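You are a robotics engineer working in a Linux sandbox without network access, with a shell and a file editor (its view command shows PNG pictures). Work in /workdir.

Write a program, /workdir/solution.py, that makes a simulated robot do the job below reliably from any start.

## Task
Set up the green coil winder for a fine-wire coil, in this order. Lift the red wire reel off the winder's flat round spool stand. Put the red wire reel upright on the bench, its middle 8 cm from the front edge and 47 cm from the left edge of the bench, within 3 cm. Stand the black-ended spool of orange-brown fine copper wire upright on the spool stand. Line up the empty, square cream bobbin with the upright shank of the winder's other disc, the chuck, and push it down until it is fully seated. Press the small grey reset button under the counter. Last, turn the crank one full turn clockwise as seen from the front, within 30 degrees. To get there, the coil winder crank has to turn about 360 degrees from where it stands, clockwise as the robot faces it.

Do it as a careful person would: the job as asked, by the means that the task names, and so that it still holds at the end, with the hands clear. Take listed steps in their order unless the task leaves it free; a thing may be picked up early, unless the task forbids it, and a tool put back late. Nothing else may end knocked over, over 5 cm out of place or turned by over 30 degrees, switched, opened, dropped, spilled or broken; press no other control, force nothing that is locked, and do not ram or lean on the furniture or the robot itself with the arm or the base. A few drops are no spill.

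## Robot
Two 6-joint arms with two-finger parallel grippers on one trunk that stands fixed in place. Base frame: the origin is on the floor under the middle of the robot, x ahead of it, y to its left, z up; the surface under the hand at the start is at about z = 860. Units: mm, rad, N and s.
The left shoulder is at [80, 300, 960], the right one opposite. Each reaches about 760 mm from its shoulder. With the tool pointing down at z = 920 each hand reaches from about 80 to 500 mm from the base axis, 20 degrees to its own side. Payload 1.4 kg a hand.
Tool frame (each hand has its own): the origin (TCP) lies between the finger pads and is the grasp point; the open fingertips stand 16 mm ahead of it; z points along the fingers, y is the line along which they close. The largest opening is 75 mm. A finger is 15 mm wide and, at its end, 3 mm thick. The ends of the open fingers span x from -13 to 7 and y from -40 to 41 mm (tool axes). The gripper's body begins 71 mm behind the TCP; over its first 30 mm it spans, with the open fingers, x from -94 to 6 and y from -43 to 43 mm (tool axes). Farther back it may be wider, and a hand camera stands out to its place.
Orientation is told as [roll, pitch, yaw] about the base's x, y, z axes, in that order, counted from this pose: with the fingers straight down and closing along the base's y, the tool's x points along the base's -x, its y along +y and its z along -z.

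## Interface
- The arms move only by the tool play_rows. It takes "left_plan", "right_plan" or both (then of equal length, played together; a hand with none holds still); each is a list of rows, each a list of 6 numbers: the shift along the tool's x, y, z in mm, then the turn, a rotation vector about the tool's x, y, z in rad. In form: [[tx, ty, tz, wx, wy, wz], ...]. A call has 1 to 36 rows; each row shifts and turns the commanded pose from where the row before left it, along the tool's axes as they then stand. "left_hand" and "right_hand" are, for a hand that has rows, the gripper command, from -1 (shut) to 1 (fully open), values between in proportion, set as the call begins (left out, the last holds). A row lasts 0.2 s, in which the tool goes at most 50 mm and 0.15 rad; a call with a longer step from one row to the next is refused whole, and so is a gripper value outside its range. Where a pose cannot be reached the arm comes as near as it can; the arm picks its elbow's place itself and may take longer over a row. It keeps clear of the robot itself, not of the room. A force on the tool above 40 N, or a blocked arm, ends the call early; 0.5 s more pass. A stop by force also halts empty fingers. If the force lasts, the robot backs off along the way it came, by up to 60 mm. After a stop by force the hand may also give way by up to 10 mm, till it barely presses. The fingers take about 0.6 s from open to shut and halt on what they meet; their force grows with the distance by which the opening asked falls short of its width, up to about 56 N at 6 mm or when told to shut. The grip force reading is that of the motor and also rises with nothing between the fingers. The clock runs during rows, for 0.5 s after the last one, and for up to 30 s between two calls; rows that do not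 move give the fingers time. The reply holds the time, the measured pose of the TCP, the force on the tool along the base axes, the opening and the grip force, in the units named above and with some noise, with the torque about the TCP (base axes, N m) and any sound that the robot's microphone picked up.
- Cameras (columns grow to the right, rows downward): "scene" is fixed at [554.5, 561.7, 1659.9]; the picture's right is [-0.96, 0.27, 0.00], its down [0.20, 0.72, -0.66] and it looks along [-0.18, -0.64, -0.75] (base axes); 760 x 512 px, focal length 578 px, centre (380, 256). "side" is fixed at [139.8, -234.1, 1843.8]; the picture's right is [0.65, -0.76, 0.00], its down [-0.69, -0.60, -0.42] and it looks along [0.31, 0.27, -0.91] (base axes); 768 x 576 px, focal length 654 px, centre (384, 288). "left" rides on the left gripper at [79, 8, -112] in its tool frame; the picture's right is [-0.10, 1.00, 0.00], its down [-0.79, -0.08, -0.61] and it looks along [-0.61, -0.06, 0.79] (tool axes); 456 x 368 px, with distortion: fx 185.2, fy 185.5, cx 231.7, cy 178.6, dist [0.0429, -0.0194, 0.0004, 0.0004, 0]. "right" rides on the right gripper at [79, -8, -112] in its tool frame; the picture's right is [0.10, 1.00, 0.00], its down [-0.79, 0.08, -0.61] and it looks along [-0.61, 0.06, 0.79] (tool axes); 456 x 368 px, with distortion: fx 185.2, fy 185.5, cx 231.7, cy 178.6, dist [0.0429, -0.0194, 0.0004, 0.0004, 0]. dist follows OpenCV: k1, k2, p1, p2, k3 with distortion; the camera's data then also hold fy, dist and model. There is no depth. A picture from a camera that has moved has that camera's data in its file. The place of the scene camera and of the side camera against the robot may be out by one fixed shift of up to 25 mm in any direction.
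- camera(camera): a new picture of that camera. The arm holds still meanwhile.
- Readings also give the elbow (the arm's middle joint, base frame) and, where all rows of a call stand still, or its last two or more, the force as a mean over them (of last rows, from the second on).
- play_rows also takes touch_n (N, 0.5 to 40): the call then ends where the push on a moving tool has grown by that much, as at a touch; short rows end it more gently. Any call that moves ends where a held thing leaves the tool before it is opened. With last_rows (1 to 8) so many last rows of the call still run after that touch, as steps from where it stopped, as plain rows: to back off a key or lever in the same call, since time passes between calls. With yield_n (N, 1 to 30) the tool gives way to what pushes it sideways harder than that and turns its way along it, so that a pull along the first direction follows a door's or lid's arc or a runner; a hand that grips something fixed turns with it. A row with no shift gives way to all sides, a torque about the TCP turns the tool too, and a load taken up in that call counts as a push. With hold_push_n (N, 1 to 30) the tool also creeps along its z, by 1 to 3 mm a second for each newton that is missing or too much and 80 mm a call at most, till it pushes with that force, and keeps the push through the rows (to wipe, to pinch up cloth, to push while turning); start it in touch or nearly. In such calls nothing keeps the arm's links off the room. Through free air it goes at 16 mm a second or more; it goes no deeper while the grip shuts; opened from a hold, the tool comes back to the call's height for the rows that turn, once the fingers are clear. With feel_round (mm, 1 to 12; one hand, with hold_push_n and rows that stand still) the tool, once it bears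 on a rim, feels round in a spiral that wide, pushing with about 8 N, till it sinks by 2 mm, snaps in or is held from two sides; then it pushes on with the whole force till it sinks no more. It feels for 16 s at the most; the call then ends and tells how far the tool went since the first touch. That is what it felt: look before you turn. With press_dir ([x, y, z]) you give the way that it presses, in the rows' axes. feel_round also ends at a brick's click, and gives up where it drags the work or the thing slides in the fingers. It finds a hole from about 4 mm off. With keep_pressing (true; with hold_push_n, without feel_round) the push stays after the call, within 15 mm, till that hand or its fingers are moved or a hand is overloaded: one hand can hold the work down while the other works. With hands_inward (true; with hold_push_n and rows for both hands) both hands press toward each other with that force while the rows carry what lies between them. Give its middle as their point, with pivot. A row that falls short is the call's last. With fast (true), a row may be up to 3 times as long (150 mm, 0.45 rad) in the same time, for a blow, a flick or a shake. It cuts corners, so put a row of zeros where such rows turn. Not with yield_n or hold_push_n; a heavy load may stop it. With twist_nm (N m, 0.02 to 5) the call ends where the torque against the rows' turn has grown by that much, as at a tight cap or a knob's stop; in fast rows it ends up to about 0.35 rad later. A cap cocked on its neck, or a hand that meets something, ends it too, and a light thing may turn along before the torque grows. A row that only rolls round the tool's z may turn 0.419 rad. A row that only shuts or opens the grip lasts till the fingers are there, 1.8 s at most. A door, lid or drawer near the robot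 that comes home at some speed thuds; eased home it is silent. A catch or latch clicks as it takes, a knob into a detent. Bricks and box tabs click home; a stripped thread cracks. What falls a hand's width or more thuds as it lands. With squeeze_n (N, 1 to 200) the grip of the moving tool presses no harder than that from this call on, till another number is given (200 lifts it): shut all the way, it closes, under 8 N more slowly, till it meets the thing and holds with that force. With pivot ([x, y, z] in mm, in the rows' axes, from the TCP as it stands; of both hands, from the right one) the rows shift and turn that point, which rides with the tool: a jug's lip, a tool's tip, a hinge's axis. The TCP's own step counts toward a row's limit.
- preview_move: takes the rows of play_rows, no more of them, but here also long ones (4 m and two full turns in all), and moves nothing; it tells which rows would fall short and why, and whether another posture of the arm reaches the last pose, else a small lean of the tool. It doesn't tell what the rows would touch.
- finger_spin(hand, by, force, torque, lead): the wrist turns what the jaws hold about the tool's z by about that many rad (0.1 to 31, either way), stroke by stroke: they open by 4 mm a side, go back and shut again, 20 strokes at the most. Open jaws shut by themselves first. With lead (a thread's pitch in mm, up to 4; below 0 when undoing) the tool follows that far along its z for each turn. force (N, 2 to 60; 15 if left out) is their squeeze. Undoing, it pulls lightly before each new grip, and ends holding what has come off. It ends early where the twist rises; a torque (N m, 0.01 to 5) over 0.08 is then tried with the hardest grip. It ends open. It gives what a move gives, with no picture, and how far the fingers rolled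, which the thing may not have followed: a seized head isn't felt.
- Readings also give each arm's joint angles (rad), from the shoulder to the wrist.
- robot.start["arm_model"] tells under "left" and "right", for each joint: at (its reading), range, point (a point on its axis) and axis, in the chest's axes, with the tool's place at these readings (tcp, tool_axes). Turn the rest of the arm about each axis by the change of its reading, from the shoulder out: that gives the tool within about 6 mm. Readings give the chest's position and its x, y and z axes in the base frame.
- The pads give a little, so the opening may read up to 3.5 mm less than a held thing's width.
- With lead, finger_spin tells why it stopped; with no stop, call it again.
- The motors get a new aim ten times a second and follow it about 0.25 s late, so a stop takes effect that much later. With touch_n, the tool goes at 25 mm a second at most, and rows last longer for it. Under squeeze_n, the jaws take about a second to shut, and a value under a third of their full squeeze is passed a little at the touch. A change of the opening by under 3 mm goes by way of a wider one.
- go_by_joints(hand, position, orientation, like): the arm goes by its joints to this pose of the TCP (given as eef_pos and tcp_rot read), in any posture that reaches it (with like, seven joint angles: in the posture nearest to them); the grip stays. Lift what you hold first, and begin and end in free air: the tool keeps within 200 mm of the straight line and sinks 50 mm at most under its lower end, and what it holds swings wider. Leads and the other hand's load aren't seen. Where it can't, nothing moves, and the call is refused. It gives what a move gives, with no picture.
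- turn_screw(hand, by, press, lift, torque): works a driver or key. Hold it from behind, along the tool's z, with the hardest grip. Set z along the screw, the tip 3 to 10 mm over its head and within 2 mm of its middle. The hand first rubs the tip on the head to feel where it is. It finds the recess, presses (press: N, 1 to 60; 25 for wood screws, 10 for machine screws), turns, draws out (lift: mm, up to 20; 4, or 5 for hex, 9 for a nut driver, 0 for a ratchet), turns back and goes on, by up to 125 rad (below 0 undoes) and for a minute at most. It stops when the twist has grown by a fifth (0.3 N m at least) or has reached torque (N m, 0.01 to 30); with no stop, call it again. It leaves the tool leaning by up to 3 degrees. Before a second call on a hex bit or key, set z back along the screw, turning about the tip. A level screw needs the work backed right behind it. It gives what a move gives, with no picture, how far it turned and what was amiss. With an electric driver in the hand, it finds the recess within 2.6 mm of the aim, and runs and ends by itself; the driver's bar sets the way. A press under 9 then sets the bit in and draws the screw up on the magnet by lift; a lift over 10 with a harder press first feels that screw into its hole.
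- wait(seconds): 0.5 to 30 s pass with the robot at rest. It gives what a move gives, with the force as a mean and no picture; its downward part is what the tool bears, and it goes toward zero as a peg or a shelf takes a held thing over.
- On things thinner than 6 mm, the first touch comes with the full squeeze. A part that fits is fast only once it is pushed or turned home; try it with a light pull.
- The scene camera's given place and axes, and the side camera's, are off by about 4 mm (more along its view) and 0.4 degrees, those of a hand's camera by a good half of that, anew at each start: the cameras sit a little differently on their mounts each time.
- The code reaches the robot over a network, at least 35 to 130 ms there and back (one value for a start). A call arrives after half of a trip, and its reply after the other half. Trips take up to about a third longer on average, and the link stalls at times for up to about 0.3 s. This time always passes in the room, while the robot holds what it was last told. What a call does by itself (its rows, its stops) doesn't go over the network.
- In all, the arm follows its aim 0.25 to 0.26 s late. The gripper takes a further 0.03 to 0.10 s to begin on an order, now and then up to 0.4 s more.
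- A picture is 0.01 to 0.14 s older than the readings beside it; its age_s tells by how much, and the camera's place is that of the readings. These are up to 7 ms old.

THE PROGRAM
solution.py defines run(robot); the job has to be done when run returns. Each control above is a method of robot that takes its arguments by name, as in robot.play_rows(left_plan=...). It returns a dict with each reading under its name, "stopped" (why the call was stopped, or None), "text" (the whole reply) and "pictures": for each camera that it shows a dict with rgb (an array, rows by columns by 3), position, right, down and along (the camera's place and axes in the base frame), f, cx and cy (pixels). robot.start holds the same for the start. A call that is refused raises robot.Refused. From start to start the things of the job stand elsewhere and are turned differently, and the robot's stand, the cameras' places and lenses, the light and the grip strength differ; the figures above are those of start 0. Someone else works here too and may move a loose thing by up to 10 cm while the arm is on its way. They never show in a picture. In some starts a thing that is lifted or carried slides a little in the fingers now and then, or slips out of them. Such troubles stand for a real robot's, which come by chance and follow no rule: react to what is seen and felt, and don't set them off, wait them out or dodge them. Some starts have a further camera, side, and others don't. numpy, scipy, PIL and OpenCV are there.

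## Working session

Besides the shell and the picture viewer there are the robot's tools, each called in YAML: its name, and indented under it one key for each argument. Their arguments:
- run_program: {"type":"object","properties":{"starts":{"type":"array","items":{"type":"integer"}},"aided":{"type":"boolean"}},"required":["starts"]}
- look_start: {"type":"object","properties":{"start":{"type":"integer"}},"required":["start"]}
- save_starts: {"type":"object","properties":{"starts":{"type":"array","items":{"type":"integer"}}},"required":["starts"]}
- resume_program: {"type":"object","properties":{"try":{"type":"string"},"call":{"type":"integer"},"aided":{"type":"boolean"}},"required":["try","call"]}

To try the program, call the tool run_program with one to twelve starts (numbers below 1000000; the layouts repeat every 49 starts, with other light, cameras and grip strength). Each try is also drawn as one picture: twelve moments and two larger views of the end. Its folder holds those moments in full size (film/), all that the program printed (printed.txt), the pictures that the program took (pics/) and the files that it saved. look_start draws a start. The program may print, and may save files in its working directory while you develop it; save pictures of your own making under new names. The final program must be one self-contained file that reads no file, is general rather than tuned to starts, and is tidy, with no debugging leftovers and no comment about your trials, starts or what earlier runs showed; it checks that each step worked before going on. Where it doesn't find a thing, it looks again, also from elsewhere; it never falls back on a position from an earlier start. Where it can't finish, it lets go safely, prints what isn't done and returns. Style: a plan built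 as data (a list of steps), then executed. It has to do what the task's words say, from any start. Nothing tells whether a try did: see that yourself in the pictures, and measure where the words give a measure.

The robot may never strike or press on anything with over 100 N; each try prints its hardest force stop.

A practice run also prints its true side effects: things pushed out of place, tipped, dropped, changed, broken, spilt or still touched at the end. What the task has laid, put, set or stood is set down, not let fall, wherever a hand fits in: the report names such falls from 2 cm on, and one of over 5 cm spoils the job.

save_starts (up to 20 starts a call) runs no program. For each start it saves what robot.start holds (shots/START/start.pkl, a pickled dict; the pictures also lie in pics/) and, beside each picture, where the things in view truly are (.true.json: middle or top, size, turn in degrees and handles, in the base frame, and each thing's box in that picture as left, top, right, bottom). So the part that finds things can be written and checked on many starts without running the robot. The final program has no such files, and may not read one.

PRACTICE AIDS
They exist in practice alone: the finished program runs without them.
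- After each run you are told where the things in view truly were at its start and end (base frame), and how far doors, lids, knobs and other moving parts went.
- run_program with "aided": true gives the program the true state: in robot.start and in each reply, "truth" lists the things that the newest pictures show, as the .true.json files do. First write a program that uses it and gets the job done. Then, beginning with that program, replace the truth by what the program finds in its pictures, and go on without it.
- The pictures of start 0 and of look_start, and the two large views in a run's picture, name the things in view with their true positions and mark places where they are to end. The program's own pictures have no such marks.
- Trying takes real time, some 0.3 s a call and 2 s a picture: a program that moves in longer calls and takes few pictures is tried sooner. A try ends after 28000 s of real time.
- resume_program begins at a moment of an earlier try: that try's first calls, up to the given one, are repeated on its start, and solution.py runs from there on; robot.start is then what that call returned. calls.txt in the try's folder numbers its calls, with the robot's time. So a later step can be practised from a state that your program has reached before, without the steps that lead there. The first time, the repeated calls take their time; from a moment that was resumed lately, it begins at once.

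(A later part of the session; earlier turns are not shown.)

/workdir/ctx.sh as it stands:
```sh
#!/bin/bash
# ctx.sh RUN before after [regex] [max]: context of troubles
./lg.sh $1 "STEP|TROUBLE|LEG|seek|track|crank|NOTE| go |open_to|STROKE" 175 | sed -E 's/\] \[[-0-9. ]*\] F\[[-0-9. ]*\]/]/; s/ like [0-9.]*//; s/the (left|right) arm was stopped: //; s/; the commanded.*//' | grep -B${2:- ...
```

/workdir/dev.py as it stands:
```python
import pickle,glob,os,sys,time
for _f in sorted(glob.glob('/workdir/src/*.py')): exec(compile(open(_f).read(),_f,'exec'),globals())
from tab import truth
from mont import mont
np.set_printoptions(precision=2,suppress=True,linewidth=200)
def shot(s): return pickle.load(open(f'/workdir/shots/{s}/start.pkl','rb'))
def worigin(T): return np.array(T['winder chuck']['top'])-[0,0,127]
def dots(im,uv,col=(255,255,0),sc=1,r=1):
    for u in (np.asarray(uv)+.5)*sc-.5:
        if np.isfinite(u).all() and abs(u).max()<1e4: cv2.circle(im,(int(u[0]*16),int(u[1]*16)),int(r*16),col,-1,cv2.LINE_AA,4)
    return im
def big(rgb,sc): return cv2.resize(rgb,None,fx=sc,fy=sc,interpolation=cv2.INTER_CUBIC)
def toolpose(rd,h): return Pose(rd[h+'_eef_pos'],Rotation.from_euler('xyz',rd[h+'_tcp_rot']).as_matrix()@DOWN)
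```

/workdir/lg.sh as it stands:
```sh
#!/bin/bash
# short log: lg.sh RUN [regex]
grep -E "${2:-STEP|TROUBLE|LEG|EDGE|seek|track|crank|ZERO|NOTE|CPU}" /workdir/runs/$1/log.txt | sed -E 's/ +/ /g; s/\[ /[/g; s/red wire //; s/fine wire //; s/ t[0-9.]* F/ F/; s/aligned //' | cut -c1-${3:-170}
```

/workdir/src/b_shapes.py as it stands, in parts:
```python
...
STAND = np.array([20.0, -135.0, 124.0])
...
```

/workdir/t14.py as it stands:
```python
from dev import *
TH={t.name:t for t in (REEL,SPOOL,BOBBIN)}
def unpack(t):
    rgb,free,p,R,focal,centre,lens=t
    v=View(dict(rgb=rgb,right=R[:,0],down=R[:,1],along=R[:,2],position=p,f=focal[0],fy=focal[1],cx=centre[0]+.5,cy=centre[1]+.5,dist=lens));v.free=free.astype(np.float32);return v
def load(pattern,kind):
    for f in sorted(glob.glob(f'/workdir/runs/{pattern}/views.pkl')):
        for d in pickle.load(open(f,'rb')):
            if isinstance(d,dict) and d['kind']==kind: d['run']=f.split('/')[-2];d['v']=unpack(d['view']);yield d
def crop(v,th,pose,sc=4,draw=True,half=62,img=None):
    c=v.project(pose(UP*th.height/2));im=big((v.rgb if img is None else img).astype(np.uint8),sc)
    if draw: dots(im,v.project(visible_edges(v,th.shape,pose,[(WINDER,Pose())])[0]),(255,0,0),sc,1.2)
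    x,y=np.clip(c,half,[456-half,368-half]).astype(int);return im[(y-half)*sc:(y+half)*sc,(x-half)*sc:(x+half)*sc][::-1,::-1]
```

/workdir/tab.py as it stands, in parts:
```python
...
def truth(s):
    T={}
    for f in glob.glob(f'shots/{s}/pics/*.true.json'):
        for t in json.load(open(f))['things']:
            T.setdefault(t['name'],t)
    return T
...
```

run_program:
  starts: [85,3,100,102,104,105,106,108,110,111]
  aided: true

```text
start 85: the program ran to its end; ended at 340 s after 137 calls; force stops 0; side effects: none; picture: runs/023_start85/film.png
truly, at the start (base frame, mm): insulated wire reel middle [586.0, -153.0, 1001.0], turned 124.0 degrees; fine copper wire spool middle [456.0, -42.0, 885.0], turned 92.0 degrees; winder spool stand top [610.0, -155.0, 984.0], turned -90.0 degrees; coil bobbin middle [724.0, 48.0, 882.0], turned 54.0 degrees; winder chuck top [590.0, -20.0, 987.0], turned -90.0 degrees; coil winder reset button middle [507.0, -15.0, 898.0], slid to -0.0 (shut 0.0, open 3.0); coil winder crank middle [475.0, -140.0, 899.0], turned to -0.0 degrees (shut 0.0, open 360.0); new field coil middle [529.0, -470.0, 876.0], turned -90.0 degrees; winding bench left drawer middle [584.0, -300.0, 743.0], slid to 0.0 (shut 0.0, open 386.0); varnish tin middle [689.0, -470.0, 890.0], turned -90.0 degrees; coil winder spindle middle [590.0, -20.0, 986.0], turned to 0.0 degrees (shut 0.0, open 360.0); varnish brush middle [629.0, -580.0, 867.0], turned -170.0 degrees
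truly, at the end (base frame, mm): insulated wire reel middle [458.0, -267.0, 877.0], turned 124.0 degrees; fine copper wire spool middle [607.0, -157.0, 1009.0], turned 85.0 degrees; winder spool stand top [610.0, -155.0, 984.0], turned -90.0 degrees; coil bobbin middle [589.0, -21.0, 1009.0], turned 126.0 degrees; winder chuck top [590.0, -20.0, 987.0], turned -52.0 degrees; coil winder reset button middle [507.0, -15.0, 898.0], slid to -0.0 (shut 0.0, open 3.0); coil winder crank middle [475.0, -137.0, 899.0], turned to 364.7 degrees (shut 0.0, open 360.0); new field coil middle [529.0, -470.0, 876.0], turned -90.0 degrees; winding bench left drawer middle [584.0, -300.0, 743.0], slid to 0.0 (shut 0.0, open 386.0)
truly, parts that move: coil winder reset button slides from 0 (shut) to 3 (open) mm: -0 at the start, -0 to 2.9 on the way, -0 at the end; coil winder crank turns from 0 (shut) to 360 (open) degrees: -0 at the start, -0 to 364.7 on the way, 364.7 at the end; winding bench left drawer slides from 0 (shut) to 386 (open) mm: 0 at the start, 0 to 0 on the way, 0 at the end; coil winder spindle turns from 0 (shut) to 360 (open) degrees: 0 at the start, 0 to 2917.6 on the way, 2917.6 at the end
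The winder is set up.

start 3: the program ran to its end; ended at 694 s after 292 calls; force stops 0; side effects: none; picture: runs/023_start3/film.png
truly, at the start (base frame, mm): insulated wire reel middle [715.0, 296.0, 1001.0], turned -60.0 degrees; winding bench top [860.0, -350.0, 860.0], turned -90.0 degrees; fine copper wire spool middle [598.0, 501.0, 885.0], turned 108.0 degrees; winder spool stand top [760.0, 295.0, 984.0], turned -90.0 degrees; coil bobbin middle [682.0, 560.0, 882.0], turned 2.0 degrees; winder chuck top [740.0, 430.0, 987.0], turned -90.0 degrees; coil winder reset button middle [657.0, 435.0, 898.0], slid to -0.0 (shut 0.0, open 3.0); coil winder crank middle [625.0, 310.0, 899.0], turned to -0.0 degrees (shut 0.0, open 360.0); varnish brush middle [686.0, -130.0, 867.0], turned -170.0 degrees; new field coil middle [586.0, -20.0, 876.0], turned -90.0 degrees; coil winder spindle middle [740.0, 430.0, 986.0], turned to 0.0 degrees (shut 0.0, open 360.0); winding bench left drawer middle [734.0, 150.0, 743.0], slid to 0.0 (shut 0.0, open 386.0); varnish tin middle [746.0, -20.0, 890.0], turned -90.0 degrees
truly, at the end (base frame, mm): insulated wire reel middle [607.0, 180.0, 877.0], turned -59.0 degrees; fine copper wire spool middle [758.0, 294.0, 1009.0], turned 106.0 degrees; winder spool stand top [760.0, 295.0, 984.0], turned -90.0 degrees; coil bobbin middle [742.0, 429.0, 1009.0], turned 3.0 degrees; winder chuck top [740.0, 430.0, 987.0], turned -88.0 degrees; coil winder reset button middle [657.0, 435.0, 898.0], slid to -0.0 (shut 0.0, open 3.0); coil winder crank middle [625.0, 310.0, 899.0], turned to 360.3 degrees (shut 0.0, open 360.0)
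truly, parts that move: coil winder reset button slides from 0 (shut) to 3 (open) mm: -0 at the start, -0 to 2.3 on the way, -0 at the end; coil winder crank turns from 0 (shut) to 360 (open) degrees: -0 at the start, -0.3 to 360.3 on the way, 360.3 at the end; coil winder spindle turns from 0 (shut) to 360 (open) degrees: 0 at the start, -2.2 to 2882.5 on the way, 2882.5 at the end; winding bench left drawer slides from 0 (shut) to 386 (open) mm: 0 at the start, 0 to 0 on the way, 0 at the end
Trouble: the red wire reel is not between the fingers.
Trouble: the red wire reel is not between the fingers.
Trouble: the red wire reel is not between the fingers.
Trouble: the red wire reel is not between the fingers.
Trouble: the red wire reel is not between the fingers.
Trouble: the red wire reel is not between the fingers.
Trouble: the red wire reel is not between the fingers.
Trouble: the red wire reel is not between the fingers.
Trouble: the left arm was stopped: stopped in row 8 (left hand): the held thing left the tool; the commanded pose is now the measured one.
The winder is set up.

start 100: the program ran to its end; ended at 333 s after 139 calls; force stops 0; side effects: none; picture: runs/023_start100/film.png
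truly, at the start (base frame, mm): insulated wire reel middle [594.0, -61.0, 1001.0], turned -90.0 degrees; fine copper wire spool middle [432.0, 162.0, 885.0], turned 62.0 degrees; winder spool stand top [610.0, -55.0, 984.0], turned -90.0 degrees; coil bobbin middle [607.0, 250.0, 882.0], turned 72.0 degrees; winder chuck top [590.0, 80.0, 987.0], turned -90.0 degrees; coil winder reset button middle [507.0, 85.0, 898.0], slid to -0.0 (shut 0.0, open 3.0); coil winder crank middle [475.0, -40.0, 899.0], turned to -0.0 degrees (shut 0.0, open 360.0); new field coil middle [455.0, -370.0, 876.0], turned -90.0 degrees; varnish brush middle [555.0, -480.0, 867.0], turned -170.0 degrees; coil winder spindle middle [590.0, 80.0, 986.0], turned to 0.0 degrees (shut 0.0, open 360.0); varnish tin middle [615.0, -370.0, 890.0], turned -90.0 degrees; winding bench left drawer middle [584.0, -200.0, 743.0], slid to 0.0 (shut 0.0, open 386.0)
truly, at the end (base frame, mm): insulated wire reel middle [467.0, -169.0, 877.0], turned -75.0 degrees; fine copper wire spool middle [608.0, -55.0, 1009.0], turned 54.0 degrees; winder spool stand top [610.0, -55.0, 984.0], turned -90.0 degrees; coil bobbin middle [590.0, 79.0, 1009.0], turned 98.0 degrees; winder chuck top [590.0, 80.0, 987.0], turned -78.0 degrees; coil winder reset button middle [507.0, 85.0, 898.0], slid to -0.0 (shut 0.0, open 3.0); coil winder crank middle [475.0, -39.0, 899.0], turned to 361.5 degrees (shut 0.0, open 360.0); new field coil middle [455.0, -370.0, 876.0], turned -90.0 degrees; varnish brush middle [555.0, -480.0, 867.0], turned -170.0 degrees; varnish tin middle [615.0, -370.0, 890.0], turned -90.0 degrees; coil winder spindle middle [590.0, 80.0, 986.0], turned to 2891.9 degrees (shut 0.0, open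 360.0)
truly, parts that move: coil winder reset button slides from 0 (shut) to 3 (open) mm: -0 at the start, -0 to 3 on the way, -0 at the end; coil winder crank turns from 0 (shut) to 360 (open) degrees: -0 at the start, -0.1 to 361.5 on the way, 361.5 at the end; coil winder spindle turns from 0 (shut) to 360 (open) degrees: 0 at the start, -0.9 to 2891.9 on the way, 2891.9 at the end; winding bench left drawer slides from 0 (shut) to 386 (open) mm: 0 at the start, 0 to 0 on the way, 0 at the end
The winder is set up.

start 102: the program ran to its end; ended at 339 s after 147 calls; force stops 0; side effects: none; picture: runs/023_start102/film.png
truly, at the start (base frame, mm): insulated wire reel middle [607.0, -44.0, 1001.0], turned -76.0 degrees; fine copper wire spool middle [446.0, 185.0, 885.0], turned -71.0 degrees; winder spool stand top [610.0, -55.0, 984.0], turned -90.0 degrees; coil bobbin middle [543.0, 281.0, 882.0], turned 91.0 degrees; winder chuck top [590.0, 80.0, 987.0], turned -90.0 degrees; coil winder reset button middle [507.0, 85.0, 898.0], slid to -0.0 (shut 0.0, open 3.0); coil winder crank middle [475.0, -40.0, 899.0], turned to -0.0 degrees (shut 0.0, open 360.0); new field coil middle [521.0, -370.0, 876.0], turned -90.0 degrees; winding bench left drawer middle [584.0, -200.0, 743.0], slid to 0.0 (shut 0.0, open 386.0); varnish brush middle [621.0, -480.0, 867.0], turned -170.0 degrees; varnish tin middle [681.0, -370.0, 890.0], turned -90.0 degrees; coil winder spindle middle [590.0, 80.0, 986.0], turned to 0.0 degrees (shut 0.0, open 360.0)
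truly, at the end (base frame, mm): insulated wire reel middle [468.0, -168.0, 877.0], turned -83.0 degrees; fine copper wire spool middle [608.0, -56.0, 1009.0], turned -79.0 degrees; winder spool stand top [610.0, -55.0, 984.0], turned -90.0 degrees; coil bobbin middle [590.0, 80.0, 1009.0], turned 109.0 degrees; winder chuck top [590.0, 80.0, 987.0], turned -71.0 degrees; coil winder reset button middle [507.0, 85.0, 898.0], slid to -0.0 (shut 0.0, open 3.0); coil winder crank middle [475.0, -38.0, 899.0], turned to 362.4 degrees (shut 0.0, open 360.0); new field coil middle [521.0, -370.0, 876.0], turned -90.0 degrees; coil winder spindle middle [590.0, 80.0, 986.0], turned to 2899.5 degrees (shut 0.0, open 360.0); varnish brush middle [621.0, -480.0, 867.0], turned -170.0 degrees
truly, parts that move: coil winder reset button slides from 0 (shut) to 3 (open) mm: -0 at the start, -0 to 3 on the way, -0 at the end; coil winder crank turns from 0 (shut) to 360 (open) degrees: -0 at the start, -0 to 362.4 on the way, 362.4 at the end; winding bench left drawer slides from 0 (shut) to 386 (open) mm: 0 at the start, 0 to 0 on the way, 0 at the end; coil winder spindle turns from 0 (shut) to 360 (open) degrees: 0 at the start, -0.4 to 2899.5 on the way, 2899.5 at the end
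The winder is set up.

start 104: the program ran to its end; ended at 339 s after 141 calls; force stops 0; side effects: none; picture: runs/023_start104/film.png
truly, at the start (base frame, mm): insulated wire reel middle [615.0, -73.0, 1001.0], turned -27.0 degrees; fine copper wire spool middle [430.0, 92.0, 885.0], turned 97.0 degrees; winder spool stand top [610.0, -55.0, 984.0], turned -90.0 degrees; coil bobbin middle [639.0, 233.0, 882.0], turned 178.0 degrees; winder chuck top [590.0, 80.0, 987.0], turned -90.0 degrees; coil winder reset button middle [507.0, 85.0, 898.0], slid to -0.0 (shut 0.0, open 3.0); coil winder crank middle [475.0, -40.0, 899.0], turned to -0.0 degrees (shut 0.0, open 360.0); new field coil middle [454.0, -370.0, 876.0], turned -90.0 degrees; varnish brush middle [554.0, -480.0, 867.0], turned -170.0 degrees; coil winder spindle middle [590.0, 80.0, 986.0], turned to 0.0 degrees (shut 0.0, open 360.0); varnish tin middle [614.0, -370.0, 890.0], turned -90.0 degrees; winding bench left drawer middle [584.0, -200.0, 743.0], slid to 0.0 (shut 0.0, open 386.0)
truly, at the end (base frame, mm): insulated wire reel middle [458.0, -168.0, 877.0], turned -28.0 degrees; fine copper wire spool middle [608.0, -56.0, 1009.0], turned 90.0 degrees; winder spool stand top [610.0, -55.0, 984.0], turned -90.0 degrees; coil bobbin middle [592.0, 79.0, 1009.0], turned -156.0 degrees; winder chuck top [590.0, 80.0, 987.0], turned -66.0 degrees; coil winder reset button middle [507.0, 85.0, 898.0], slid to -0.0 (shut 0.0, open 3.0); coil winder crank middle [475.0, -38.0, 899.0], turned to 363.0 degrees (shut 0.0, open 360.0); new field coil middle [454.0, -370.0, 876.0], turned -90.0 degrees; varnish brush middle [554.0, -480.0, 867.0], turned -170.0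 degrees; varnish tin middle [614.0, -370.0, 890.0], turned -90.0 degrees; coil winder spindle middle [590.0, 80.0, 986.0], turned to 2903.9 degrees (shut 0.0, open 360.0)
truly, parts that move: coil winder reset button slides from 0 (shut) to 3 (open) mm: -0 at the start, -0 to 2.5 on the way, -0 at the end; coil winder crank turns from 0 (shut) to 360 (open) degrees: -0 at the start, -0.2 to 363 on the way, 363 at the end; coil winder spindle turns from 0 (shut) to 360 (open) degrees: 0 at the start, -1.7 to 2903.9 on the way, 2903.9 at the end; winding bench left drawer slides from 0 (shut) to 386 (open) mm: 0 at the start, 0 to 0 on the way, 0 at the end
The winder is set up.

start 105: the program ran to its end; ended at 430 s after 173 calls; force stops 0; side effects: none; picture: runs/023_start105/film.png
truly, at the start (base frame, mm): insulated wire reel middle [599.0, -64.0, 1001.0], turned -72.0 degrees; fine copper wire spool middle [446.0, 55.0, 885.0], turned -61.0 degrees; winder spool stand top [610.0, -55.0, 984.0], turned -90.0 degrees; coil bobbin middle [508.0, 236.0, 882.0], turned 32.0 degrees; winder chuck top [590.0, 80.0, 987.0], turned -90.0 degrees; coil winder reset button middle [507.0, 85.0, 898.0], slid to -0.0 (shut 0.0, open 3.0); coil winder crank middle [475.0, -40.0, 899.0], turned to -0.0 degrees (shut 0.0, open 360.0); new field coil middle [442.0, -370.0, 876.0], turned -90.0 degrees; varnish brush middle [542.0, -480.0, 867.0], turned -170.0 degrees; varnish tin middle [602.0, -370.0, 890.0], turned -90.0 degrees; coil winder spindle middle [590.0, 80.0, 986.0], turned to 0.0 degrees (shut 0.0, open 360.0); winding bench left drawer middle [584.0, -200.0, 743.0], slid to 0.0 (shut 0.0, open 386.0)
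truly, at the end (base frame, mm): insulated wire reel middle [460.0, -171.0, 877.0], turned -72.0 degrees; fine copper wire spool middle [609.0, -56.0, 1009.0], turned -69.0 degrees; winder spool stand top [610.0, -55.0, 984.0], turned -90.0 degrees; coil bobbin middle [591.0, 80.0, 1009.0], turned 9.0 degrees; winder chuck top [590.0, 80.0, 987.0], turned -83.0 degrees; coil winder reset button middle [507.0, 85.0, 898.0], slid to -0.0 (shut 0.0, open 3.0); coil winder crank middle [475.0, -39.0, 899.0], turned to 360.9 degrees (shut 0.0, open 360.0); new field coil middle [442.0, -370.0, 876.0], turned -90.0 degrees; varnish brush middle [542.0, -480.0, 867.0], turned -170.0 degrees; varnish tin middle [602.0, -370.0, 890.0], turned -90.0 degrees; coil winder spindle middle [590.0, 80.0, 986.0], turned to 2886.9 degrees (shut 0.0, open 360.0)
truly, parts that move: coil winder reset button slides from 0 (shut) to 3 (open) mm: -0 at the start, -0 to 3 on the way, -0 at the end; coil winder crank turns from 0 (shut) to 360 (open) degrees: -0 at the start, -0.2 to 360.9 on the way, 360.9 at the end; coil winder spindle turns from 0 (shut) to 360 (open) degrees: 0 at the start, -1.5 to 2886.9 on the way, 2886.9 at the end; winding bench left drawer slides from 0 (shut) to 386 (open) mm: 0 at the start, 0 to 0 on the way, 0 at the end
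Trouble: the left arm does not reach that far.
The winder is set up.

start 106: the program ran to its end; ended at 334 s after 139 calls; force stops 0; side effects: none; picture: runs/023_start106/film.png
truly, at the start (base frame, mm): insulated wire reel middle [561.0, -10.0, 1001.0], turned 42.0 degrees; fine copper wire spool middle [447.0, 227.0, 885.0], turned -2.0 degrees; winder spool stand top [610.0, -5.0, 984.0], turned -90.0 degrees; coil bobbin middle [645.0, 313.0, 882.0], turned 9.0 degrees; winder chuck top [590.0, 130.0, 987.0], turned -90.0 degrees; coil winder reset button middle [507.0, 135.0, 898.0], slid to -0.0 (shut 0.0, open 3.0); coil winder crank middle [475.0, 10.0, 899.0], turned to -0.0 degrees (shut 0.0, open 360.0); new field coil middle [443.0, -320.0, 876.0], turned -90.0 degrees; varnish brush middle [543.0, -430.0, 867.0], turned -170.0 degrees; varnish tin middle [603.0, -320.0, 890.0], turned -90.0 degrees; winding bench left drawer middle [584.0, -150.0, 743.0], slid to 0.0 (shut 0.0, open 386.0); coil winder spindle middle [590.0, 130.0, 986.0], turned to 0.0 degrees (shut 0.0, open 360.0)
truly, at the end (base frame, mm): insulated wire reel middle [458.0, -121.0, 877.0], turned 70.0 degrees; fine copper wire spool middle [608.0, -6.0, 1009.0], turned -2.0 degrees; winder spool stand top [610.0, -5.0, 984.0], turned -90.0 degrees; coil bobbin middle [591.0, 129.0, 1009.0], turned 19.0 degrees; winder chuck top [590.0, 130.0, 987.0], turned -72.0 degrees; coil winder reset button middle [507.0, 135.0, 898.0], slid to -0.0 (shut 0.0, open 3.0); coil winder crank middle [475.0, 11.0, 899.0], turned to 362.2 degrees (shut 0.0, open 360.0); new field coil middle [443.0, -320.0, 876.0], turned -90.0 degrees; varnish brush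 middle [543.0, -430.0, 867.0], turned -170.0 degrees; varnish tin middle [603.0, -320.0, 890.0], turned -90.0 degrees; coil winder spindle middle [590.0, 130.0, 986.0], turned to 2897.9 degrees (shut 0.0, open 360.0)
truly, parts that move: coil winder reset button slides from 0 (shut) to 3 (open) mm: -0 at the start, -0 to 3 on the way, -0 at the end; coil winder crank turns from 0 (shut) to 360 (open) degrees: -0 at the start, -0.9 to 362.2 on the way, 362.2 at the end; winding bench left drawer slides from 0 (shut) to 386 (open) mm: 0 at the start, 0 to 0 on the way, 0 at the end; coil winder spindle turns from 0 (shut) to 360 (open) degrees: 0 at the start, -6.9 to 2897.9 on the way, 2897.9 at the end
Trouble: no hand can carry the red wire reel to its place.
The winder is set up.

start 108: the program ran to its end; ended at 323 s after 134 calls; force stops 0; side effects: none; picture: runs/023_start108/film.png
truly, at the start (base frame, mm): insulated wire reel middle [544.0, 31.0, 1000.0], turned -34.0 degrees; fine copper wire spool middle [424.0, 219.0, 885.0], turned 151.0 degrees; winder spool stand top [610.0, 45.0, 984.0], turned -90.0 degrees; coil bobbin middle [544.0, 358.0, 882.0], turned 37.0 degrees; winder chuck top [590.0, 180.0, 987.0], turned -90.0 degrees; coil winder reset button middle [507.0, 185.0, 898.0], slid to -0.0 (shut 0.0, open 3.0); coil winder crank middle [475.0, 60.0, 899.0], turned to -0.0 degrees (shut 0.0, open 360.0); new field coil middle [443.0, -270.0, 876.0], turned -90.0 degrees; varnish brush middle [543.0, -380.0, 867.0], turned -170.0 degrees; varnish tin middle [603.0, -270.0, 890.0], turned -90.0 degrees; coil winder spindle middle [590.0, 180.0, 986.0], turned to 0.0 degrees (shut 0.0, open 360.0); winding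 bench left drawer middle [584.0, -100.0, 743.0], slid to 0.0 (shut 0.0, open 386.0)
truly, at the end (base frame, mm): insulated wire reel middle [458.0, -69.0, 877.0], turned -34.0 degrees; fine copper wire spool middle [608.0, 45.0, 1009.0], turned 143.0 degrees; winder spool stand top [610.0, 45.0, 984.0], turned -90.0 degrees; coil bobbin middle [589.0, 180.0, 1009.0], turned 1.0 degrees; winder chuck top [590.0, 180.0, 987.0], turned -87.0 degrees; coil winder reset button middle [507.0, 185.0, 898.0], slid to -0.0 (shut 0.0, open 3.0); coil winder crank middle [475.0, 60.0, 899.0], turned to 360.4 degrees (shut 0.0, open 360.0); new field coil middle [443.0, -270.0, 876.0], turned -90.0 degrees; varnish brush middle [543.0, -380.0, 867.0], turned -170.0 degrees; coil winder spindle middle [590.0, 180.0, 986.0], turned to 2883.1 degrees (shut 0.0, open 360.0); varnish tin middle [603.0, -270.0, 890.0], turned -90.0 degrees
truly, parts that move: coil winder reset button slides from 0 (shut) to 3 (open) mm: -0 at the start, -0 to 3 on the way, -0 at the end; coil winder crank turns from 0 (shut) to 360 (open) degrees: -0 at the start, -1.2 to 360.4 on the way, 360.4 at the end; coil winder spindle turns from 0 (shut) to 360 (open) degrees: 0 at the start, -9.8 to 2883.1 on the way, 2883.1 at the end; winding bench left drawer slides from 0 (shut) to 386 (open) mm: 0 at the start, 0 to 0 on the way, 0 at the end
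The winder is set up.

start 110: the program ran to its end; ended at 368 s after 156 calls; force stops 0; side effects: none; picture: runs/023_start110/film.png
truly, at the start (base frame, mm): insulated wire reel middle [610.0, -124.0, 1001.0], turned -158.0 degrees; fine copper wire spool middle [448.0, 92.0, 885.0], turned 103.0 degrees; winder spool stand top [610.0, -105.0, 984.0], turned -90.0 degrees; coil bobbin middle [549.0, 182.0, 882.0], turned -174.0 degrees; winder chuck top [590.0, 30.0, 987.0], turned -90.0 degrees; coil winder reset button middle [507.0, 35.0, 898.0], slid to -0.0 (shut 0.0, open 3.0); coil winder crank middle [475.0, -90.0, 899.0], turned to -0.0 degrees (shut 0.0, open 360.0); new field coil middle [490.0, -369.0, 876.0], turned -90.0 degrees; winding bench left drawer middle [584.0, -250.0, 743.0], slid to 0.0 (shut 0.0, open 386.0); varnish brush middle [590.0, -479.0, 867.0], turned -170.0 degrees; varnish tin middle [650.0, -369.0, 890.0], turned -90.0 degrees; coil winder spindle middle [590.0, 30.0, 986.0], turned to 0.0 degrees (shut 0.0, open 360.0)
truly, at the end (base frame, mm): insulated wire reel middle [452.0, -212.0, 877.0], turned -146.0 degrees; fine copper wire spool middle [612.0, -105.0, 1009.0], turned 96.0 degrees; winder spool stand top [610.0, -105.0, 984.0], turned -90.0 degrees; coil bobbin middle [592.0, 30.0, 1009.0], turned -172.0 degrees; winder chuck top [590.0, 30.0, 987.0], turned -83.0 degrees; coil winder reset button middle [507.0, 35.0, 898.0], slid to -0.0 (shut 0.0, open 3.0); coil winder crank middle [475.0, -89.0, 899.0], turned to 360.9 degrees (shut 0.0, open 360.0); new field coil middle [490.0, -369.0, 876.0], turned -90.0 degrees; varnish brush middle [590.0, -479.0, 867.0], turned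 -170.0 degrees; varnish tin middle [650.0, -369.0, 890.0], turned -90.0 degrees
truly, parts that move: coil winder reset button slides from 0 (shut) to 3 (open) mm: -0 at the start, -0 to 3 on the way, -0 at the end; coil winder crank turns from 0 (shut) to 360 (open) degrees: -0 at the start, -0 to 360.9 on the way, 360.9 at the end; winding bench left drawer slides from 0 (shut) to 386 (open) mm: 0 at the start, 0 to 0 on the way, 0 at the end; coil winder spindle turns from 0 (shut) to 360 (open) degrees: 0 at the start, 0 to 2887.2 on the way, 2887.2 at the end
Trouble: the right arm was stopped: stopped in row 10 (right hand): the held thing left the tool; the commanded pose is now the measured one.
The winder is set up.

start 111: the program ran to its end; ended at 1323 s after 351 calls; force stops 0; side effects: none; picture: runs/023_start111/film.png
truly, at the start (base frame, mm): insulated wire reel middle [599.0, -50.0, 1001.0], turned 135.0 degrees; fine copper wire spool middle [410.0, 131.0, 885.0], turned -23.0 degrees; winder spool stand top [610.0, -55.0, 984.0], turned -90.0 degrees; coil bobbin middle [725.0, 269.0, 882.0], turned 172.0 degrees; winder chuck top [590.0, 80.0, 987.0], turned -90.0 degrees; coil winder reset button middle [507.0, 85.0, 898.0], slid to -0.0 (shut 0.0, open 3.0); coil winder crank middle [475.0, -40.0, 899.0], turned to -0.0 degrees (shut 0.0, open 360.0); new field coil middle [535.0, -370.0, 876.0], turned -90.0 degrees; winding bench left drawer middle [584.0, -200.0, 743.0], slid to 0.0 (shut 0.0, open 386.0); varnish brush middle [635.0, -480.0, 867.0], turned -170.0 degrees; varnish tin middle [695.0, -370.0, 890.0], turned -90.0 degrees; coil winder spindle middle [590.0, 80.0, 986.0], turned to 0.0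 degrees (shut 0.0, open 360.0)
truly, at the end (base frame, mm): insulated wire reel middle [557.0, -74.0, 1008.0], turned 136.0 degrees; fine copper wire spool middle [410.0, 131.0, 885.0], turned -23.0 degrees; winder spool stand top [610.0, -55.0, 984.0], turned -90.0 degrees; coil bobbin middle [725.0, 269.0, 882.0], turned 172.0 degrees; winder chuck top [590.0, 80.0, 987.0], turned -90.0 degrees; coil winder crank middle [475.0, -40.0, 899.0], turned to -0.0 degrees (shut 0.0, open 360.0); new field coil middle [535.0, -370.0, 876.0], turned -90.0 degrees; coil winder spindle middle [590.0, 80.0, 986.0], turned to 0.0 degrees (shut 0.0, open 360.0); varnish brush middle [635.0, -480.0, 867.0], turned -170.0 degrees
truly, parts that move: coil winder reset button slides from 0 (shut) to 3 (open) mm: -0 at the start, -0 to -0 on the way, -0 at the end; coil winder crank turns from 0 (shut) to 360 (open) degrees: -0 at the start, -0 to -0 on the way, -0 at the end; winding bench left drawer slides from 0 (shut) to 386 (open) mm: 0 at the start, 0 to 0 on the way, 0 at the end; coil winder spindle turns from 0 (shut) to 360 (open) degrees: 0 at the start, 0 to 0 on the way, 0 at the end
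Trouble: the right arm was stopped: stopped in row 10 (right hand): the held thing left the tool; the commanded pose is now the measured one.
Trouble: the red wire reel is not to be seen.
Trouble: the red wire reel is not to be seen.
Trouble: the red wire reel is not to be seen.
Trouble: the red wire reel is not to be seen.
Trouble: the red wire reel is not to be seen.
Trouble: the red wire reel is not to be seen.
Trouble: the red wire reel is not to be seen.
Trouble: the red wire reel is not to be seen.
Trouble: the red wire reel is not to be seen.
Not done: put the red wire reel on the bench; stand the fine wire spool on the spool stand; seat the bobbin on the chuck; press the reset button; turn the crank one full turn clockwise; take the hands clear and see that all still holds.
```

```bash
cd /workdir; ./ctx.sh 023_start111 9 4 TROUBLE 1; grep -E "search|vote" runs/023_start111/log.txt | sed -n 7,24p; echo; ./ctx.sh 023_start110 8 3 TROUBLE 1; echo; ./ctx.sh 023_start3 9 2 TROUBLE 2
```

```text
 r go 2 to [11.5 -130.8 151.2 7.5 60. 0. ] miss [-0.5 2.6 -2.9] w74.9 g0.1 
 r go 1 to [11.5 -130.8 151.2 7.5 60. 0. ] miss [-1.6 -1.3 -2.2] w74.9 g0.1 
 r go 1 to [11.5 -130.8 151.2 7.5 60. 0. ] miss [-1. 0.8 2. ] w74.9 g0.2 
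 r open_to 0 F[-3.5 -1.5 0.1] w57.9 g50.0
 r go 1 to [10.7 -130.6 153.2 7.5 60.1 -0.3] miss [-1.3 -0.9 1.2] w57.9 g50.3 
 r go 6 to [10.7 -130.6 185.2 7.5 60.1 -0.3] miss [-2.6 -2.2 -3.9] w57.9 g50.0 
 r go 1 to [10.7 -130.6 185.2 7.5 60.1 -0.3] miss [-1.4 -0.9 -0.2] w57.9 g49.9 
 track reel sup 0.64 n 84 mid [4.9 -133.9 175.3] yaw 7.0 lean 0.9 moved [-5.3 -0.3 -0.9] TRUE mid [7. -133. 172.] yaw 135.0 tilt 1
LEG reel right hand [4.8 0.6 26. 0. 60.3 -0.7] take 0 leave 8 cost 0.0 to [-131.7 -249.9 0. ]
TROUBLE stopped in row 10 (right hand): the held thing left the tool
TROUBLE the reel is not between the fingers
 r go 1 to [-87.6 -219.9 180.5 6.9 61.4 -0.3] miss [-0.3 -0.3 -0.8] w0.1 g39.0 
 r open_to 20 F[0.1 0.3 0. ] w19.7 g0.1
 r go 12 to [-140.1 -226.5 223.6 6.9 61.3 -0.3] miss [0.7 -0.3 -1.9] w19.7 g0.2 
    vote#6 bobbin 0.80 [136.7 190.    0.9]
    search#11 red wire reel 0.32 [ -31.2 -164.8  123.8]
    vote#11 red wire reel 0.34 [ -30.9 -165.2  123.8]
    search#13 red wire reel 0.29 [  73.1 -514.8    1.8]
    vote#16 red wire reel 0.26 [ -28.5 -161.1  123.7]
    search#16 red wire reel 0.28 [ -39.1 -145.6  123.3]
    vote#17 red wire reel 0.29 [ -27.  -158.2  124.9]
    search#17 red wire reel 0.27 [ 412.1 -290.7   -0.5]
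    vote#20 red wire reel 0.24 [ -28.3 -161.1  124.7]
    search#20 red wire reel 0.24 [ -15.9 -149.1  124.3]
    vote#22 red wire reel 0.28 [ -35.1 -153.3  120.4]
    search#24 red wire reel 0.32 [ -31.3 -164.6  123.8]
    vote#24 red wire reel 0.31 [ -31.3 -164.8  123.8]
    vote#27 red wire reel 0.24 [ -30.4 -163.   125.6]
    search#27 red wire reel 0.40 [   0.1 -127.9  124.7]
    vote#27 red wire reel 0.42 [   0.1 -127.6  125.4]
    vote#28 red wire reel 0.28 [ -27.3 -161.7  124.3]
    search#28 red wire reel 0.30 [ -37.7 -146.   123.4]

 r go 3 to [-134.3 -252. 59.7 7.5 66.2 1.5] miss [-1.6 -0.4 -1.9] w57.5 g50.8 
 r go 1 to [-134.3 -252. 59.7 7.5 66.2 1.5] miss [-0.5 -0.5 -0.8] w57.5 g50.9 
 track reel sup 0.60 n 88 mid [-132.8 -249.9 49.2] yaw 7.6 lean 2.4 moved [2.2 0.2 1. ] TRUE mid [-134. -249. 49.] yaw -157.0 tilt 7
 r go 3 to [-135.2 -252.6 58.9 7.5 63.6 2.6] miss [-0.8 -0.2 -0.8] w57.5 g50.9 
 track reel sup 0.59 n 86 mid [-132.6 -250.7 47.7] yaw 7.5 lean 2.0 moved [0.9 -0.1 -0.6] TRUE mid [-135. -250. 49.] yaw -158.0 tilt 5
 r go 3 to [-136.8 -252.6 59.3 7.5 65.1 2.7] miss [-2.4 -1. -3.4] w57.5 g50.8 
 r go 2 to [-136.8 -252.6 59.3 7.5 65.1 2.7] miss [-1.6 -0.2 -1.7] w57.5 g50.8 
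 track reel sup 0.60 n 90 mid [-135.7 -251.6 48.3] yaw 7.5 lean 0.9 moved [-1.3 -0. 0.6] TRUE mid [-137. -251. 49.] yaw -158.0 tilt 6
TROUBLE stopped in row 10 (right hand): the held thing left the tool
TROUBLE the reel is not between the fingers
 r go 1 to [-124.3 -251.6 47.5 7.5 68.2 3.2] miss [-0. 0.4 -0.1] w0.0 g28.7 
 r open_to 20 F[0. -1. 0.6] w20.1 g0.1

 l go 10 to [-131.6 -31.5 180.8 -4.8 57.7 -0.2] miss [0.5 -2.7 -2.9] w75.0 g0.0 
 l go 6 to [-77.8 -127. 186.9 -7.5 65. 0. ] miss [-0.2 -0.8 -0.6] w75.0 g0.0 
 track reel sup 0.79 n 101 mid [-24.1 -134.2 141.8] yaw -0.0 lean 0.5 moved [-0.5 -0.3 0.7] TRUE mid [-25. -134. 141.] yaw -60.0 tilt 0
 l go 4 to [-51. -130.6 167.4 -7.5 65. 0. ] miss [-1.2 0. -3.4] w75.0 g0.0 
 l go 1 to [-51. -130.6 167.4 -7.5 65. 0. ] miss [0.5 0.6 1.6] w75.0 g0.1 
 l go 5 to [-24.1 -134.2 147.3 -7.5 65. 0. ] miss [-1.5 1.7 -3.7] w75.0 g0.1 
 track reel sup 0.69 n 124 mid [-22. -134.5 142.7] yaw -0.0 lean 0.4 moved [2.3 -0.4 0.9] TRUE mid [-25. -134. 141.] yaw -60.0 tilt 0
 l go 2 to [-22.1 -134.5 148.2 -7.5 65. 0. ] miss [-0.5 0.8 -2.3] w75.0 g0.1 
 l open_to 0 F[-8.2 -1. 0.5] w69.2 g52.8
TROUBLE the reel is not between the fingers
 l go 1 to [-22.5 -133.7 145.9 -7.5 64.6 -0. ] miss [0. 0.5 -0. ] w69.2 g52.8 
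 l open_to 89 F[-8. 0.1 -1.4] w74.9 g0.1
--
 l go 19 to [-78.8 -126.9 184.5 -7.5 67.5 0. ] miss [0.7 0.3 -0.1] w74.9 g0.1 
 track reel sup 0.77 n 98 mid [-23. -134.3 142.3] yaw 0.0 lean 0.1 moved [0.8 -0.4 1.3] TRUE mid [-25. -134. 141.] yaw -60.0 tilt 0
 l go 4 to [-50.5 -130.7 166.8 -7.5 67.5 0. ] miss [-2.3 1. -2.2] w74.9 g0.0 
 l go 1 to [-50.5 -130.7 166.8 -7.5 67.5 0. ] miss [-0.5 0. -1.2] w74.9 g0.0 
 l go 5 to [-23. -134.3 147.8 -7.5 67.5 0. ] miss [0.2 0.3 -2.1] w74.9 g0.0 
 track reel sup 0.78 n 124 mid [-22. -134.2 142.6] yaw 0.0 lean 0.4 moved [1. -0. 0.3] TRUE mid [-25. -134. 141.] yaw -60.0 tilt 0
 l go 1 to [-22. -134.2 148.1 -7.5 67.5 0. ] miss [0. 0.9 -2.4] w74.9 g0.1 
 l go 1 to [-22. -134.2 148.1 -7.5 67.5 0. ] miss [0.6 0.8 -0.9] w74.9 g0.1 
 l open_to 0 F[0.9 0.4 0. ] w69.3 g53.5
TROUBLE the reel is not between the fingers
 l go 1 to [-21.7 -133.5 147.4 -7.4 67.7 -0.1] miss [-0. -0.2 -0.1] w69.3 g53.4 
 l open_to 89 F[6.1 1. 1.4] w74.9 g0.0
```

```bash
cd /workdir && ./ctx.sh 023_start105 7 6; echo; ./ctx.sh 023_start106 12 6;  ./lg.sh 023_start3 "LEG|TROUBLE|seek|open_to 0" 150 | tail -n +10 | head -50
```

```text
 l go 1 to [-82.3 157.1 62.7 29.9 55.1 0.1] miss [-0.2 0.5 -0.4] w48.4 g52.7 
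 track bobbin sup 0.81 n 133 mid [-82.1 157.4 54. ] yaw 30.6 lean 0.9 moved [1.4 -0.4 -0.7] TRUE mid [-82. 156. 54.] yaw 31.0 tilt 0
LEG bobbin left hand [-1.2 0.5 31.2 -0.8 55.8 0.2] take 0 leave 0 cost 0.2 to [0. 0. 127.]
 l go 9 to [-52. 80. 210.3 9.9 55.2 0.2] miss [0.2 0.4 -2. ] w48.2 g51.4 
 track bobbin sup 0.74 n 142 mid [-42. 87.3 192.9] yaw 12.3 lean 27.8 moved [16.5 12.9 -5.3] TRUE mid [-42. 87. 192.] yaw 9.0 tilt 28
 l go 10 to [-1.2 0.5 200.2 -0.6 55.8 0.2] miss [-1.1 -2. 2.8] w48.2 g51.2 
 track bobbin sup 0.82 n 152 mid [5.8 -0.1 186.5] yaw 0.7 lean 28.4 moved [-0.2 -0.1 -0.1] TRUE mid [6. -1. 185.] yaw -2.0 tilt 29
TROUBLE the left arm does not reach that far
 l go 7 to [-4.6 -4.4 243.1 -0.9 56.5 -0.2] miss [-0.1 -1.5 -2.4] w48.2 g51.2 
 track bobbin sup 0.82 n 156 mid [5.6 -0.5 224.1] yaw 0.6 lean 28.6 moved [0.2 -0. 0. ] TRUE mid [6. 0. 223.] yaw -2.0 tilt 29
LEG bobbin left hand [-2.1 -0.5 42.5 1.2 30.2 -11.7] take 0 leave -20 cost 0.0 to [-155. -30. 0.]
 l go 13 to [-157.2 -29.8 74.5 -18.8 30.2 -11.7] miss [-2.2 -0.2 -2.9] w48.2 g50.6 
 track bobbin sup 0.70 n 137 mid [-158.8 -29.2 53.2] yaw -19.9 lean 0.3 moved [-0.2 0.1 0.4] TRUE mid [-159. -30. 53.] yaw -20.0 tilt 0
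 l go 1 to [-156.8 -30.1 74.1 -18.9 29.9 -11.4] miss [-1.6 1.2 -2.9] w48.2 g50.2 

 track reel sup 0.68 n 94 mid [-26.7 -142.4 141.3] yaw 0.0 lean 5.7 moved [3.6 -4. 0.1] TRUE mid [-29. -140. 141.] yaw 42.0 tilt 8
 l go 4 to [-42.2 -122.9 171.5 -52.5 55. 0. ] miss [-0.2 0.3 -0.9] w75.1 g0.2 
 l go 5 to [-27.2 -142.4 146.8 -52.5 55. 0. ] miss [-0.3 0.1 -1.9] w75.1 g0.1 
 track reel sup 0.85 n 146 mid [-27.5 -141. 141.3] yaw 0.0 lean 8.1 moved [-0. 1.4 0.1] TRUE mid [-29. -140. 141.] yaw 42.0 tilt 8
 l go 1 to [-28.3 -141. 146.8 -52.5 55. 0. ] miss [0.1 0.8 -5.4] w75.1 g0.0 
 l go 2 to [-28.3 -141. 146.8 -52.5 55. 0. ] miss [-0.5 -2.2 3.1] w75.1 g0.1 
 l go 1 to [-28.3 -141. 146.8 -52.5 55. 0. ] miss [0.6 0.7 0.2] w75.1 g0.0 
 l open_to 0 F[0.1 -0.1 -1. ] w60.3 g51.1
 l go 1 to [-27.7 -140.4 145.9 -52.4 55.1 0.1] miss [-0.3 0.8 0.7] w60.3 g50.9 
 l go 6 to [-27.7 -140.4 177.9 -52.4 55.1 0.1] miss [-4.6 1.5 -5.1] w60.3 g51.3 
 l go 1 to [-27.7 -140.4 177.9 -52.4 55.1 0.1] miss [-1.5 2.4 -1.6] w60.3 g51.1 
 track reel sup 0.65 n 92 mid [-32.1 -135.4 172.7] yaw -51.8 lean 8.1 moved [-1.5 4.5 2.2] TRUE mid [-33. -139. 171.] yaw 42.0 tilt 7
TROUBLE no hand can carry the reel to its place
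 l go 7 to [-30.7 -140. 215. -52.4 54.4 -0.3] miss [-4.2 0.5 -5.3] w60.1 g50.5 
 track reel sup 0.77 n 110 mid [-35. -138.4 206.9] yaw -52.2 lean 6.1 moved [0.8 -4.3 -1. ] TRUE mid [-34. -137. 206.] yaw 42.0 tilt 5
LEG reel left hand [-0.7 1. 20.7 -0.5 52.3 -5.9] take 0 leave -22 cost 2.8 to [-130.5 -252.5 0. ]
 l go 13 to [-130.8 -251.4 52.7 -23. 52.3 -5.9] miss [-3.8 3.1 -6.4] w60.1 g50.5 
 track reel sup 0.74 n 101 mid [-133.8 -248.8 42.6] yaw -22.8 lean 1.3 moved [1.5 -0.4 0.1] TRUE mid [-138. -245. 40.] yaw 71.0 tilt 1
 l go 3 to [-132.1 -251.1 52.6 -23. 51.6 -5.8] miss [-3.3 3.5 -4.6] w60.1 g50.4 
TROUBLE the reel is not between the fingers
seek reel [-23.9 -133.8 123.6] yaw -0.0 lean 0.4 TRUE mid [-25. -134. 141.] yaw -60.0 tilt 0
LEG reel left hand [-0. -0. 23. -0. 67.5 0. ] take -8 leave -8 cost 2.4 to [-131.9 -251.4 0. ]
 l open_to 0 F[0.2 0.9 1.4] w69.4 g52.8
TROUBLE the reel is not between the fingers
seek reel [-23.8 -133.8 123.6] yaw -0.0 lean 0.5 TRUE mid [-25. -134. 141.] yaw -60.0 tilt 0
LEG reel left hand [-0. -0. 23. -0. 67.5 0. ] take -8 leave -8 cost 2.4 to [-131.9 -251.4 0. ]
 l open_to 0 F[-4. 2.3 -0.1] w69.1 g53.3
TROUBLE the reel is not between the fingers
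seek reel [-23.8 -133.8 123.6] yaw 0.0 lean 0.5 TRUE mid [-25. -134. 141.] yaw -60.0 tilt 0
LEG reel left hand [-0. -0. 23. -0. 67.5 0. ] take -8 leave -8 cost 2.4 to [-131.9 -251.4 0. ]
 l open_to 0 F[-6.4 0.5 0.3] w69.2 g53.0
TROUBLE the reel is not between the fingers
seek reel [-23.8 -133.9 123.5] yaw -0.0 lean 0.5 TRUE mid [-25. -134. 141.] yaw -60.0 tilt 0
LEG reel left hand [-0. -0. 23. -0. 67.5 0. ] take -8 leave -8 cost 2.4 to [-131.9 -251.4 0. ]
 l open_to 0 F[-4.1 -0.1 -1.4] w69.4 g52.8
TROUBLE the reel is not between the fingers
seek reel [-23.8 -133.9 123.5] yaw -0.0 lean 0.6 TRUE mid [-25. -134. 141.] yaw -60.0 tilt 0
LEG reel left hand [-0. -0. 23. -0. 67.5 0. ] take -8 leave -8 cost 2.4 to [-131.9 -251.4 0. ]
 l open_to 0 F[-4.1 -0.2 -0.3] w69.5 g53.5
TROUBLE the reel is not between the fingers
seek reel [-23.8 -133.8 123.6] yaw -0.0 lean 0.5 TRUE mid [-25. -134. 141.] yaw -60.0 tilt 0
LEG reel left hand [-0. -0. 23. -0. 67.5 0. ] take -8 leave -8 cost 2.4 to [-131.9 -251.4 0. ]
 l open_to 0 F[-6.6 0.1 -0.1] w69.1 g52.7
TROUBLE the reel is not between the fingers
seek reel [-23.8 -133.9 123.6] yaw -0.0 lean 0.5 TRUE mid [-25. -134. 141.] yaw -60.0 tilt 0
LEG reel left hand [-0. -0. 23. -0. 67.5 0. ] take -8 leave -8 cost 2.4 to [-131.9 -251.4 0. ]
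 l open_to 0 F[1.2 -0.1 -0.5] w58.0 g52.6
LEG reel left hand [0.5 -1.6 25.5 -0. 67.3 0.4] take 0 leave -8 cost 0.0 to [-131.9 -251.4 0. ]
LEG spool left hand [-0. -0. 35. -0. 75. 0.] take 8 leave 0 cost 3.2 to [20. -135. 124.]
 l open_to 0 F[2.5 2.3 -0.9] w62.2 g52.7
TROUBLE the left arm was stopped: stopped in row 8 (left hand): the held thing left the tool; the commanded pose is now the measured one
TROUBLE the spool is not between the fingers
seek spool [-137.5 70.6 -0.4] yaw -0.0 lean 0.1 TRUE mid [-139. 71. 25.] yaw 113.0 tilt 0
LEG spool left hand [-0. -0. 35. -0. 75. 0.] take 8 leave 0 cost 3.1 to [20. -135. 124.]
 l open_to 0 F[-4.1 -1.6 1.8] w61.6 g52.8
LEG spool left hand [-1.9 0.4 34.2 -0. 77. -0.3] take 0 leave 0 cost 1.6 to [20. -135. 124.]
LEG bobbin left hand [-0. -0. 37. -0. 62.5 0. ] take 2 leave 20 cost 2.6 to [-156.9 150. 0. ]
 l open_to 0 F[0.8 -0.6 -0.5] w49.3 g53.1
LEG bobbin left hand [-0.4 -0.1 37.1 0.5 62.1 -0.3] take 0 leave 20 cost 0.0 to [-156.9 150. 0. ]
LEG bobbin left hand [0. -0. 37. -0. 80. 0.] take 21 leave -0 cost 3.2 to [0. 0. 127.]
 l open_to 0 F[-1.4 -0.9 2. ] w49.3 g52.6
LEG bobbin left hand [-0.4 0.1 37.5 -0.1 80.2 -0.3] take 0 leave -0 cost 0.2 to [0. 0. 127.]
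 l open_to 0 F[3.4 1.9 -0.5] w0.0 g5.5
 l open_to 0 F[-3. 0.5 0.2] w19.8 g36.9
 l open_to 0 F[-2.4 -1.4 0.1] w19.6 g37.7
 l open_to 0 F[-3.6 -1.1 0.6] w19.6 g37.7
 l open_to 0 F[2.7 0.5 1.5] w19.8 g36.5
 l open_to 0 F[-0.7 -0.3 2.4] w19.4 g37.1
seek reel [-132.6 -251.8 1.1] yaw -7.4 lean 0.5 TRUE mid [-133. -250. 17.] yaw -59.0 tilt 0
```

```bash
cd /workdir && cp -r src src_023
python - <<'EOF'
from t14 import *
ds=list(load('023_start111','track'))
print([t for t in ds[-1]['truth'] if 'reel' in t['name']])
for s in range(49):
    t=truth(s);r=t['insulated wire reel'];print(s,(np.array(r['centre'])-worigin(t)-STAND).astype(int).tolist(),r.get('tilt'),end=' | ')
EOF
grep -n "aim_of\|posed\|\.lean\|\.yaw\|thing.height\|\.depth" src/*.py | cut -c1-140
```

```text
[{'name': 'insulated wire reel', 'centre': [557.0, -74.0, 1008.0], 'size': [60.0, 60.0, 35.0], 'yaw': 136.0, 'tilt': 26, 'foot_top_z': [977.0, 1040.0]}]
0 [-31, -2, 17] 0 | 1 [-8, 8, 17] 0 | 2 [-16, -6, 17] 0 | 3 [-45, 1, 17] 0 | 4 [-3, 11, 17] 0 | 5 [3, -6, 17] 0 | 6 [5, -18, 17] 0 | 7 [-11, -9, 17] 0 | 8 [-49, -5, 17] 8 | 9 [-2, 15, 17] 0 | 10 [-66, -14, 16] 5 | 11 [-18, -1, 17] 0 | 12 [0, -19, 17] 0 | 13 [-11, 5, 17] 0 | 14 [-41, -3, 17] 0 | 15 [-12, -9, 17] 0 | 16 [20, -4, 17] 0 | 17 [1, 19, 17] 0 | 18 [-19, -1, 17] 0 | 19 [-36, -1, 17] 0 | 20 [-16, 7, 17] 0 | 21 [6, 16, 17] 0 | 22 [3, 53, 17] 7 | 23 [1, 20, 17] 0 | 24 [9, 2, 17] 0 | 25 [5, -12, 17] 0 | 26 [6, -14, 17] 0 | 27 [16, -3, 17] 0 | 28 [-4, 18, 17] 0 | 29 [12, 4, 17] 0 | 30 [1, 45, 17] 0 | 31 [11, 7, 17] 0 | 32 [-12, 7, 17] 0 | 33 [8, 1, 17] 0 | 34 [-3, 13, 17] 0 | 35 [-6, 13, 17] 0 | 36 [-24, 2, 17] 0 | 37 [-6, -14, 17] 0 | 38 [-45, -4, 17] 0 | 39 [13, 6, 17] 0 | 40 [-4, -18, 17] 0 | 41 [13, -8, 17] 0 | 42 [-14, 6, 17] 0 | 43 [-14, 0, 17] 0 | 44 [-45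, 2, 17] 0 | 45 [27, 2, 17] 0 | 46 [18, 3, 17] 0 | 47 [-3, -10, 17] 0 | 48 [-12, -1, 17] 0 | src/a_geom.py:108:def aim_of(pose):
src/a_geom.py:114:def posed(aims):
src/d_finding.py:34:    middle = found.pose(UP * thing.height / 2)
src/d_finding.py:63:    rise = thing.height * (0.8 if thing.square else 0.3)
src/g_room.py:26:    points = [(x, y, z) for x, y in np.r_[rim, [(0, 0)]] for z in (3, thing.height - 3)]
src/g_room.py:86:        first, last = aim_of(arm.pose), aim_of(goal)
src/g_room.py:91:            return posed(first + t * (last - first) + basis @ bends)
src/g_room.py:149:        return np.linalg.norm(miss[:2]) < self.within and abs(miss[2]) < 5 and place.lean < 7
src/g_room.py:176:        height = UP * (thing.height - thing.depth)
src/g_room.py:192:    top, tilts = thing.height - thing.depth, np.r_[30:60:5, 60:70:2.5, 70:91:5]
src/g_room.py:195:        grips += [(-7.3, side, thing.height + 8, tilt, 16, 14) for side in (-17, 17) for tilt in tilts if 45 <= tilt <= 70
src/g_room.py:220:            faces = (spot.pose.yaw + 45) % 90 + np.array([[-135], [-45], [45]])
src/h_hands.py:124:        fits = [locate(view, thing.shape, place, slack, place(UP * thing.height * 0.7), others) for slack in slacks]
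src/h_hands.py:137:        return apart(place, noted) < 12 and abs(wrapped(place.yaw - noted.yaw, 90)) < 10
src/h_hands.py:165:            leg.arm.open_to(opening(thing, leg.grip.span, leg.take - place.yaw))
src/h_hands.py:182:        arm.held, arm.span, arm.grip = thing, leg.grip.span, gripped.inv @ standing(place.p, aim_of(gripped)[3])
src/h_hands.py:247:                arm.base = standing(best.pose.p, best.pose.yaw).inv
```

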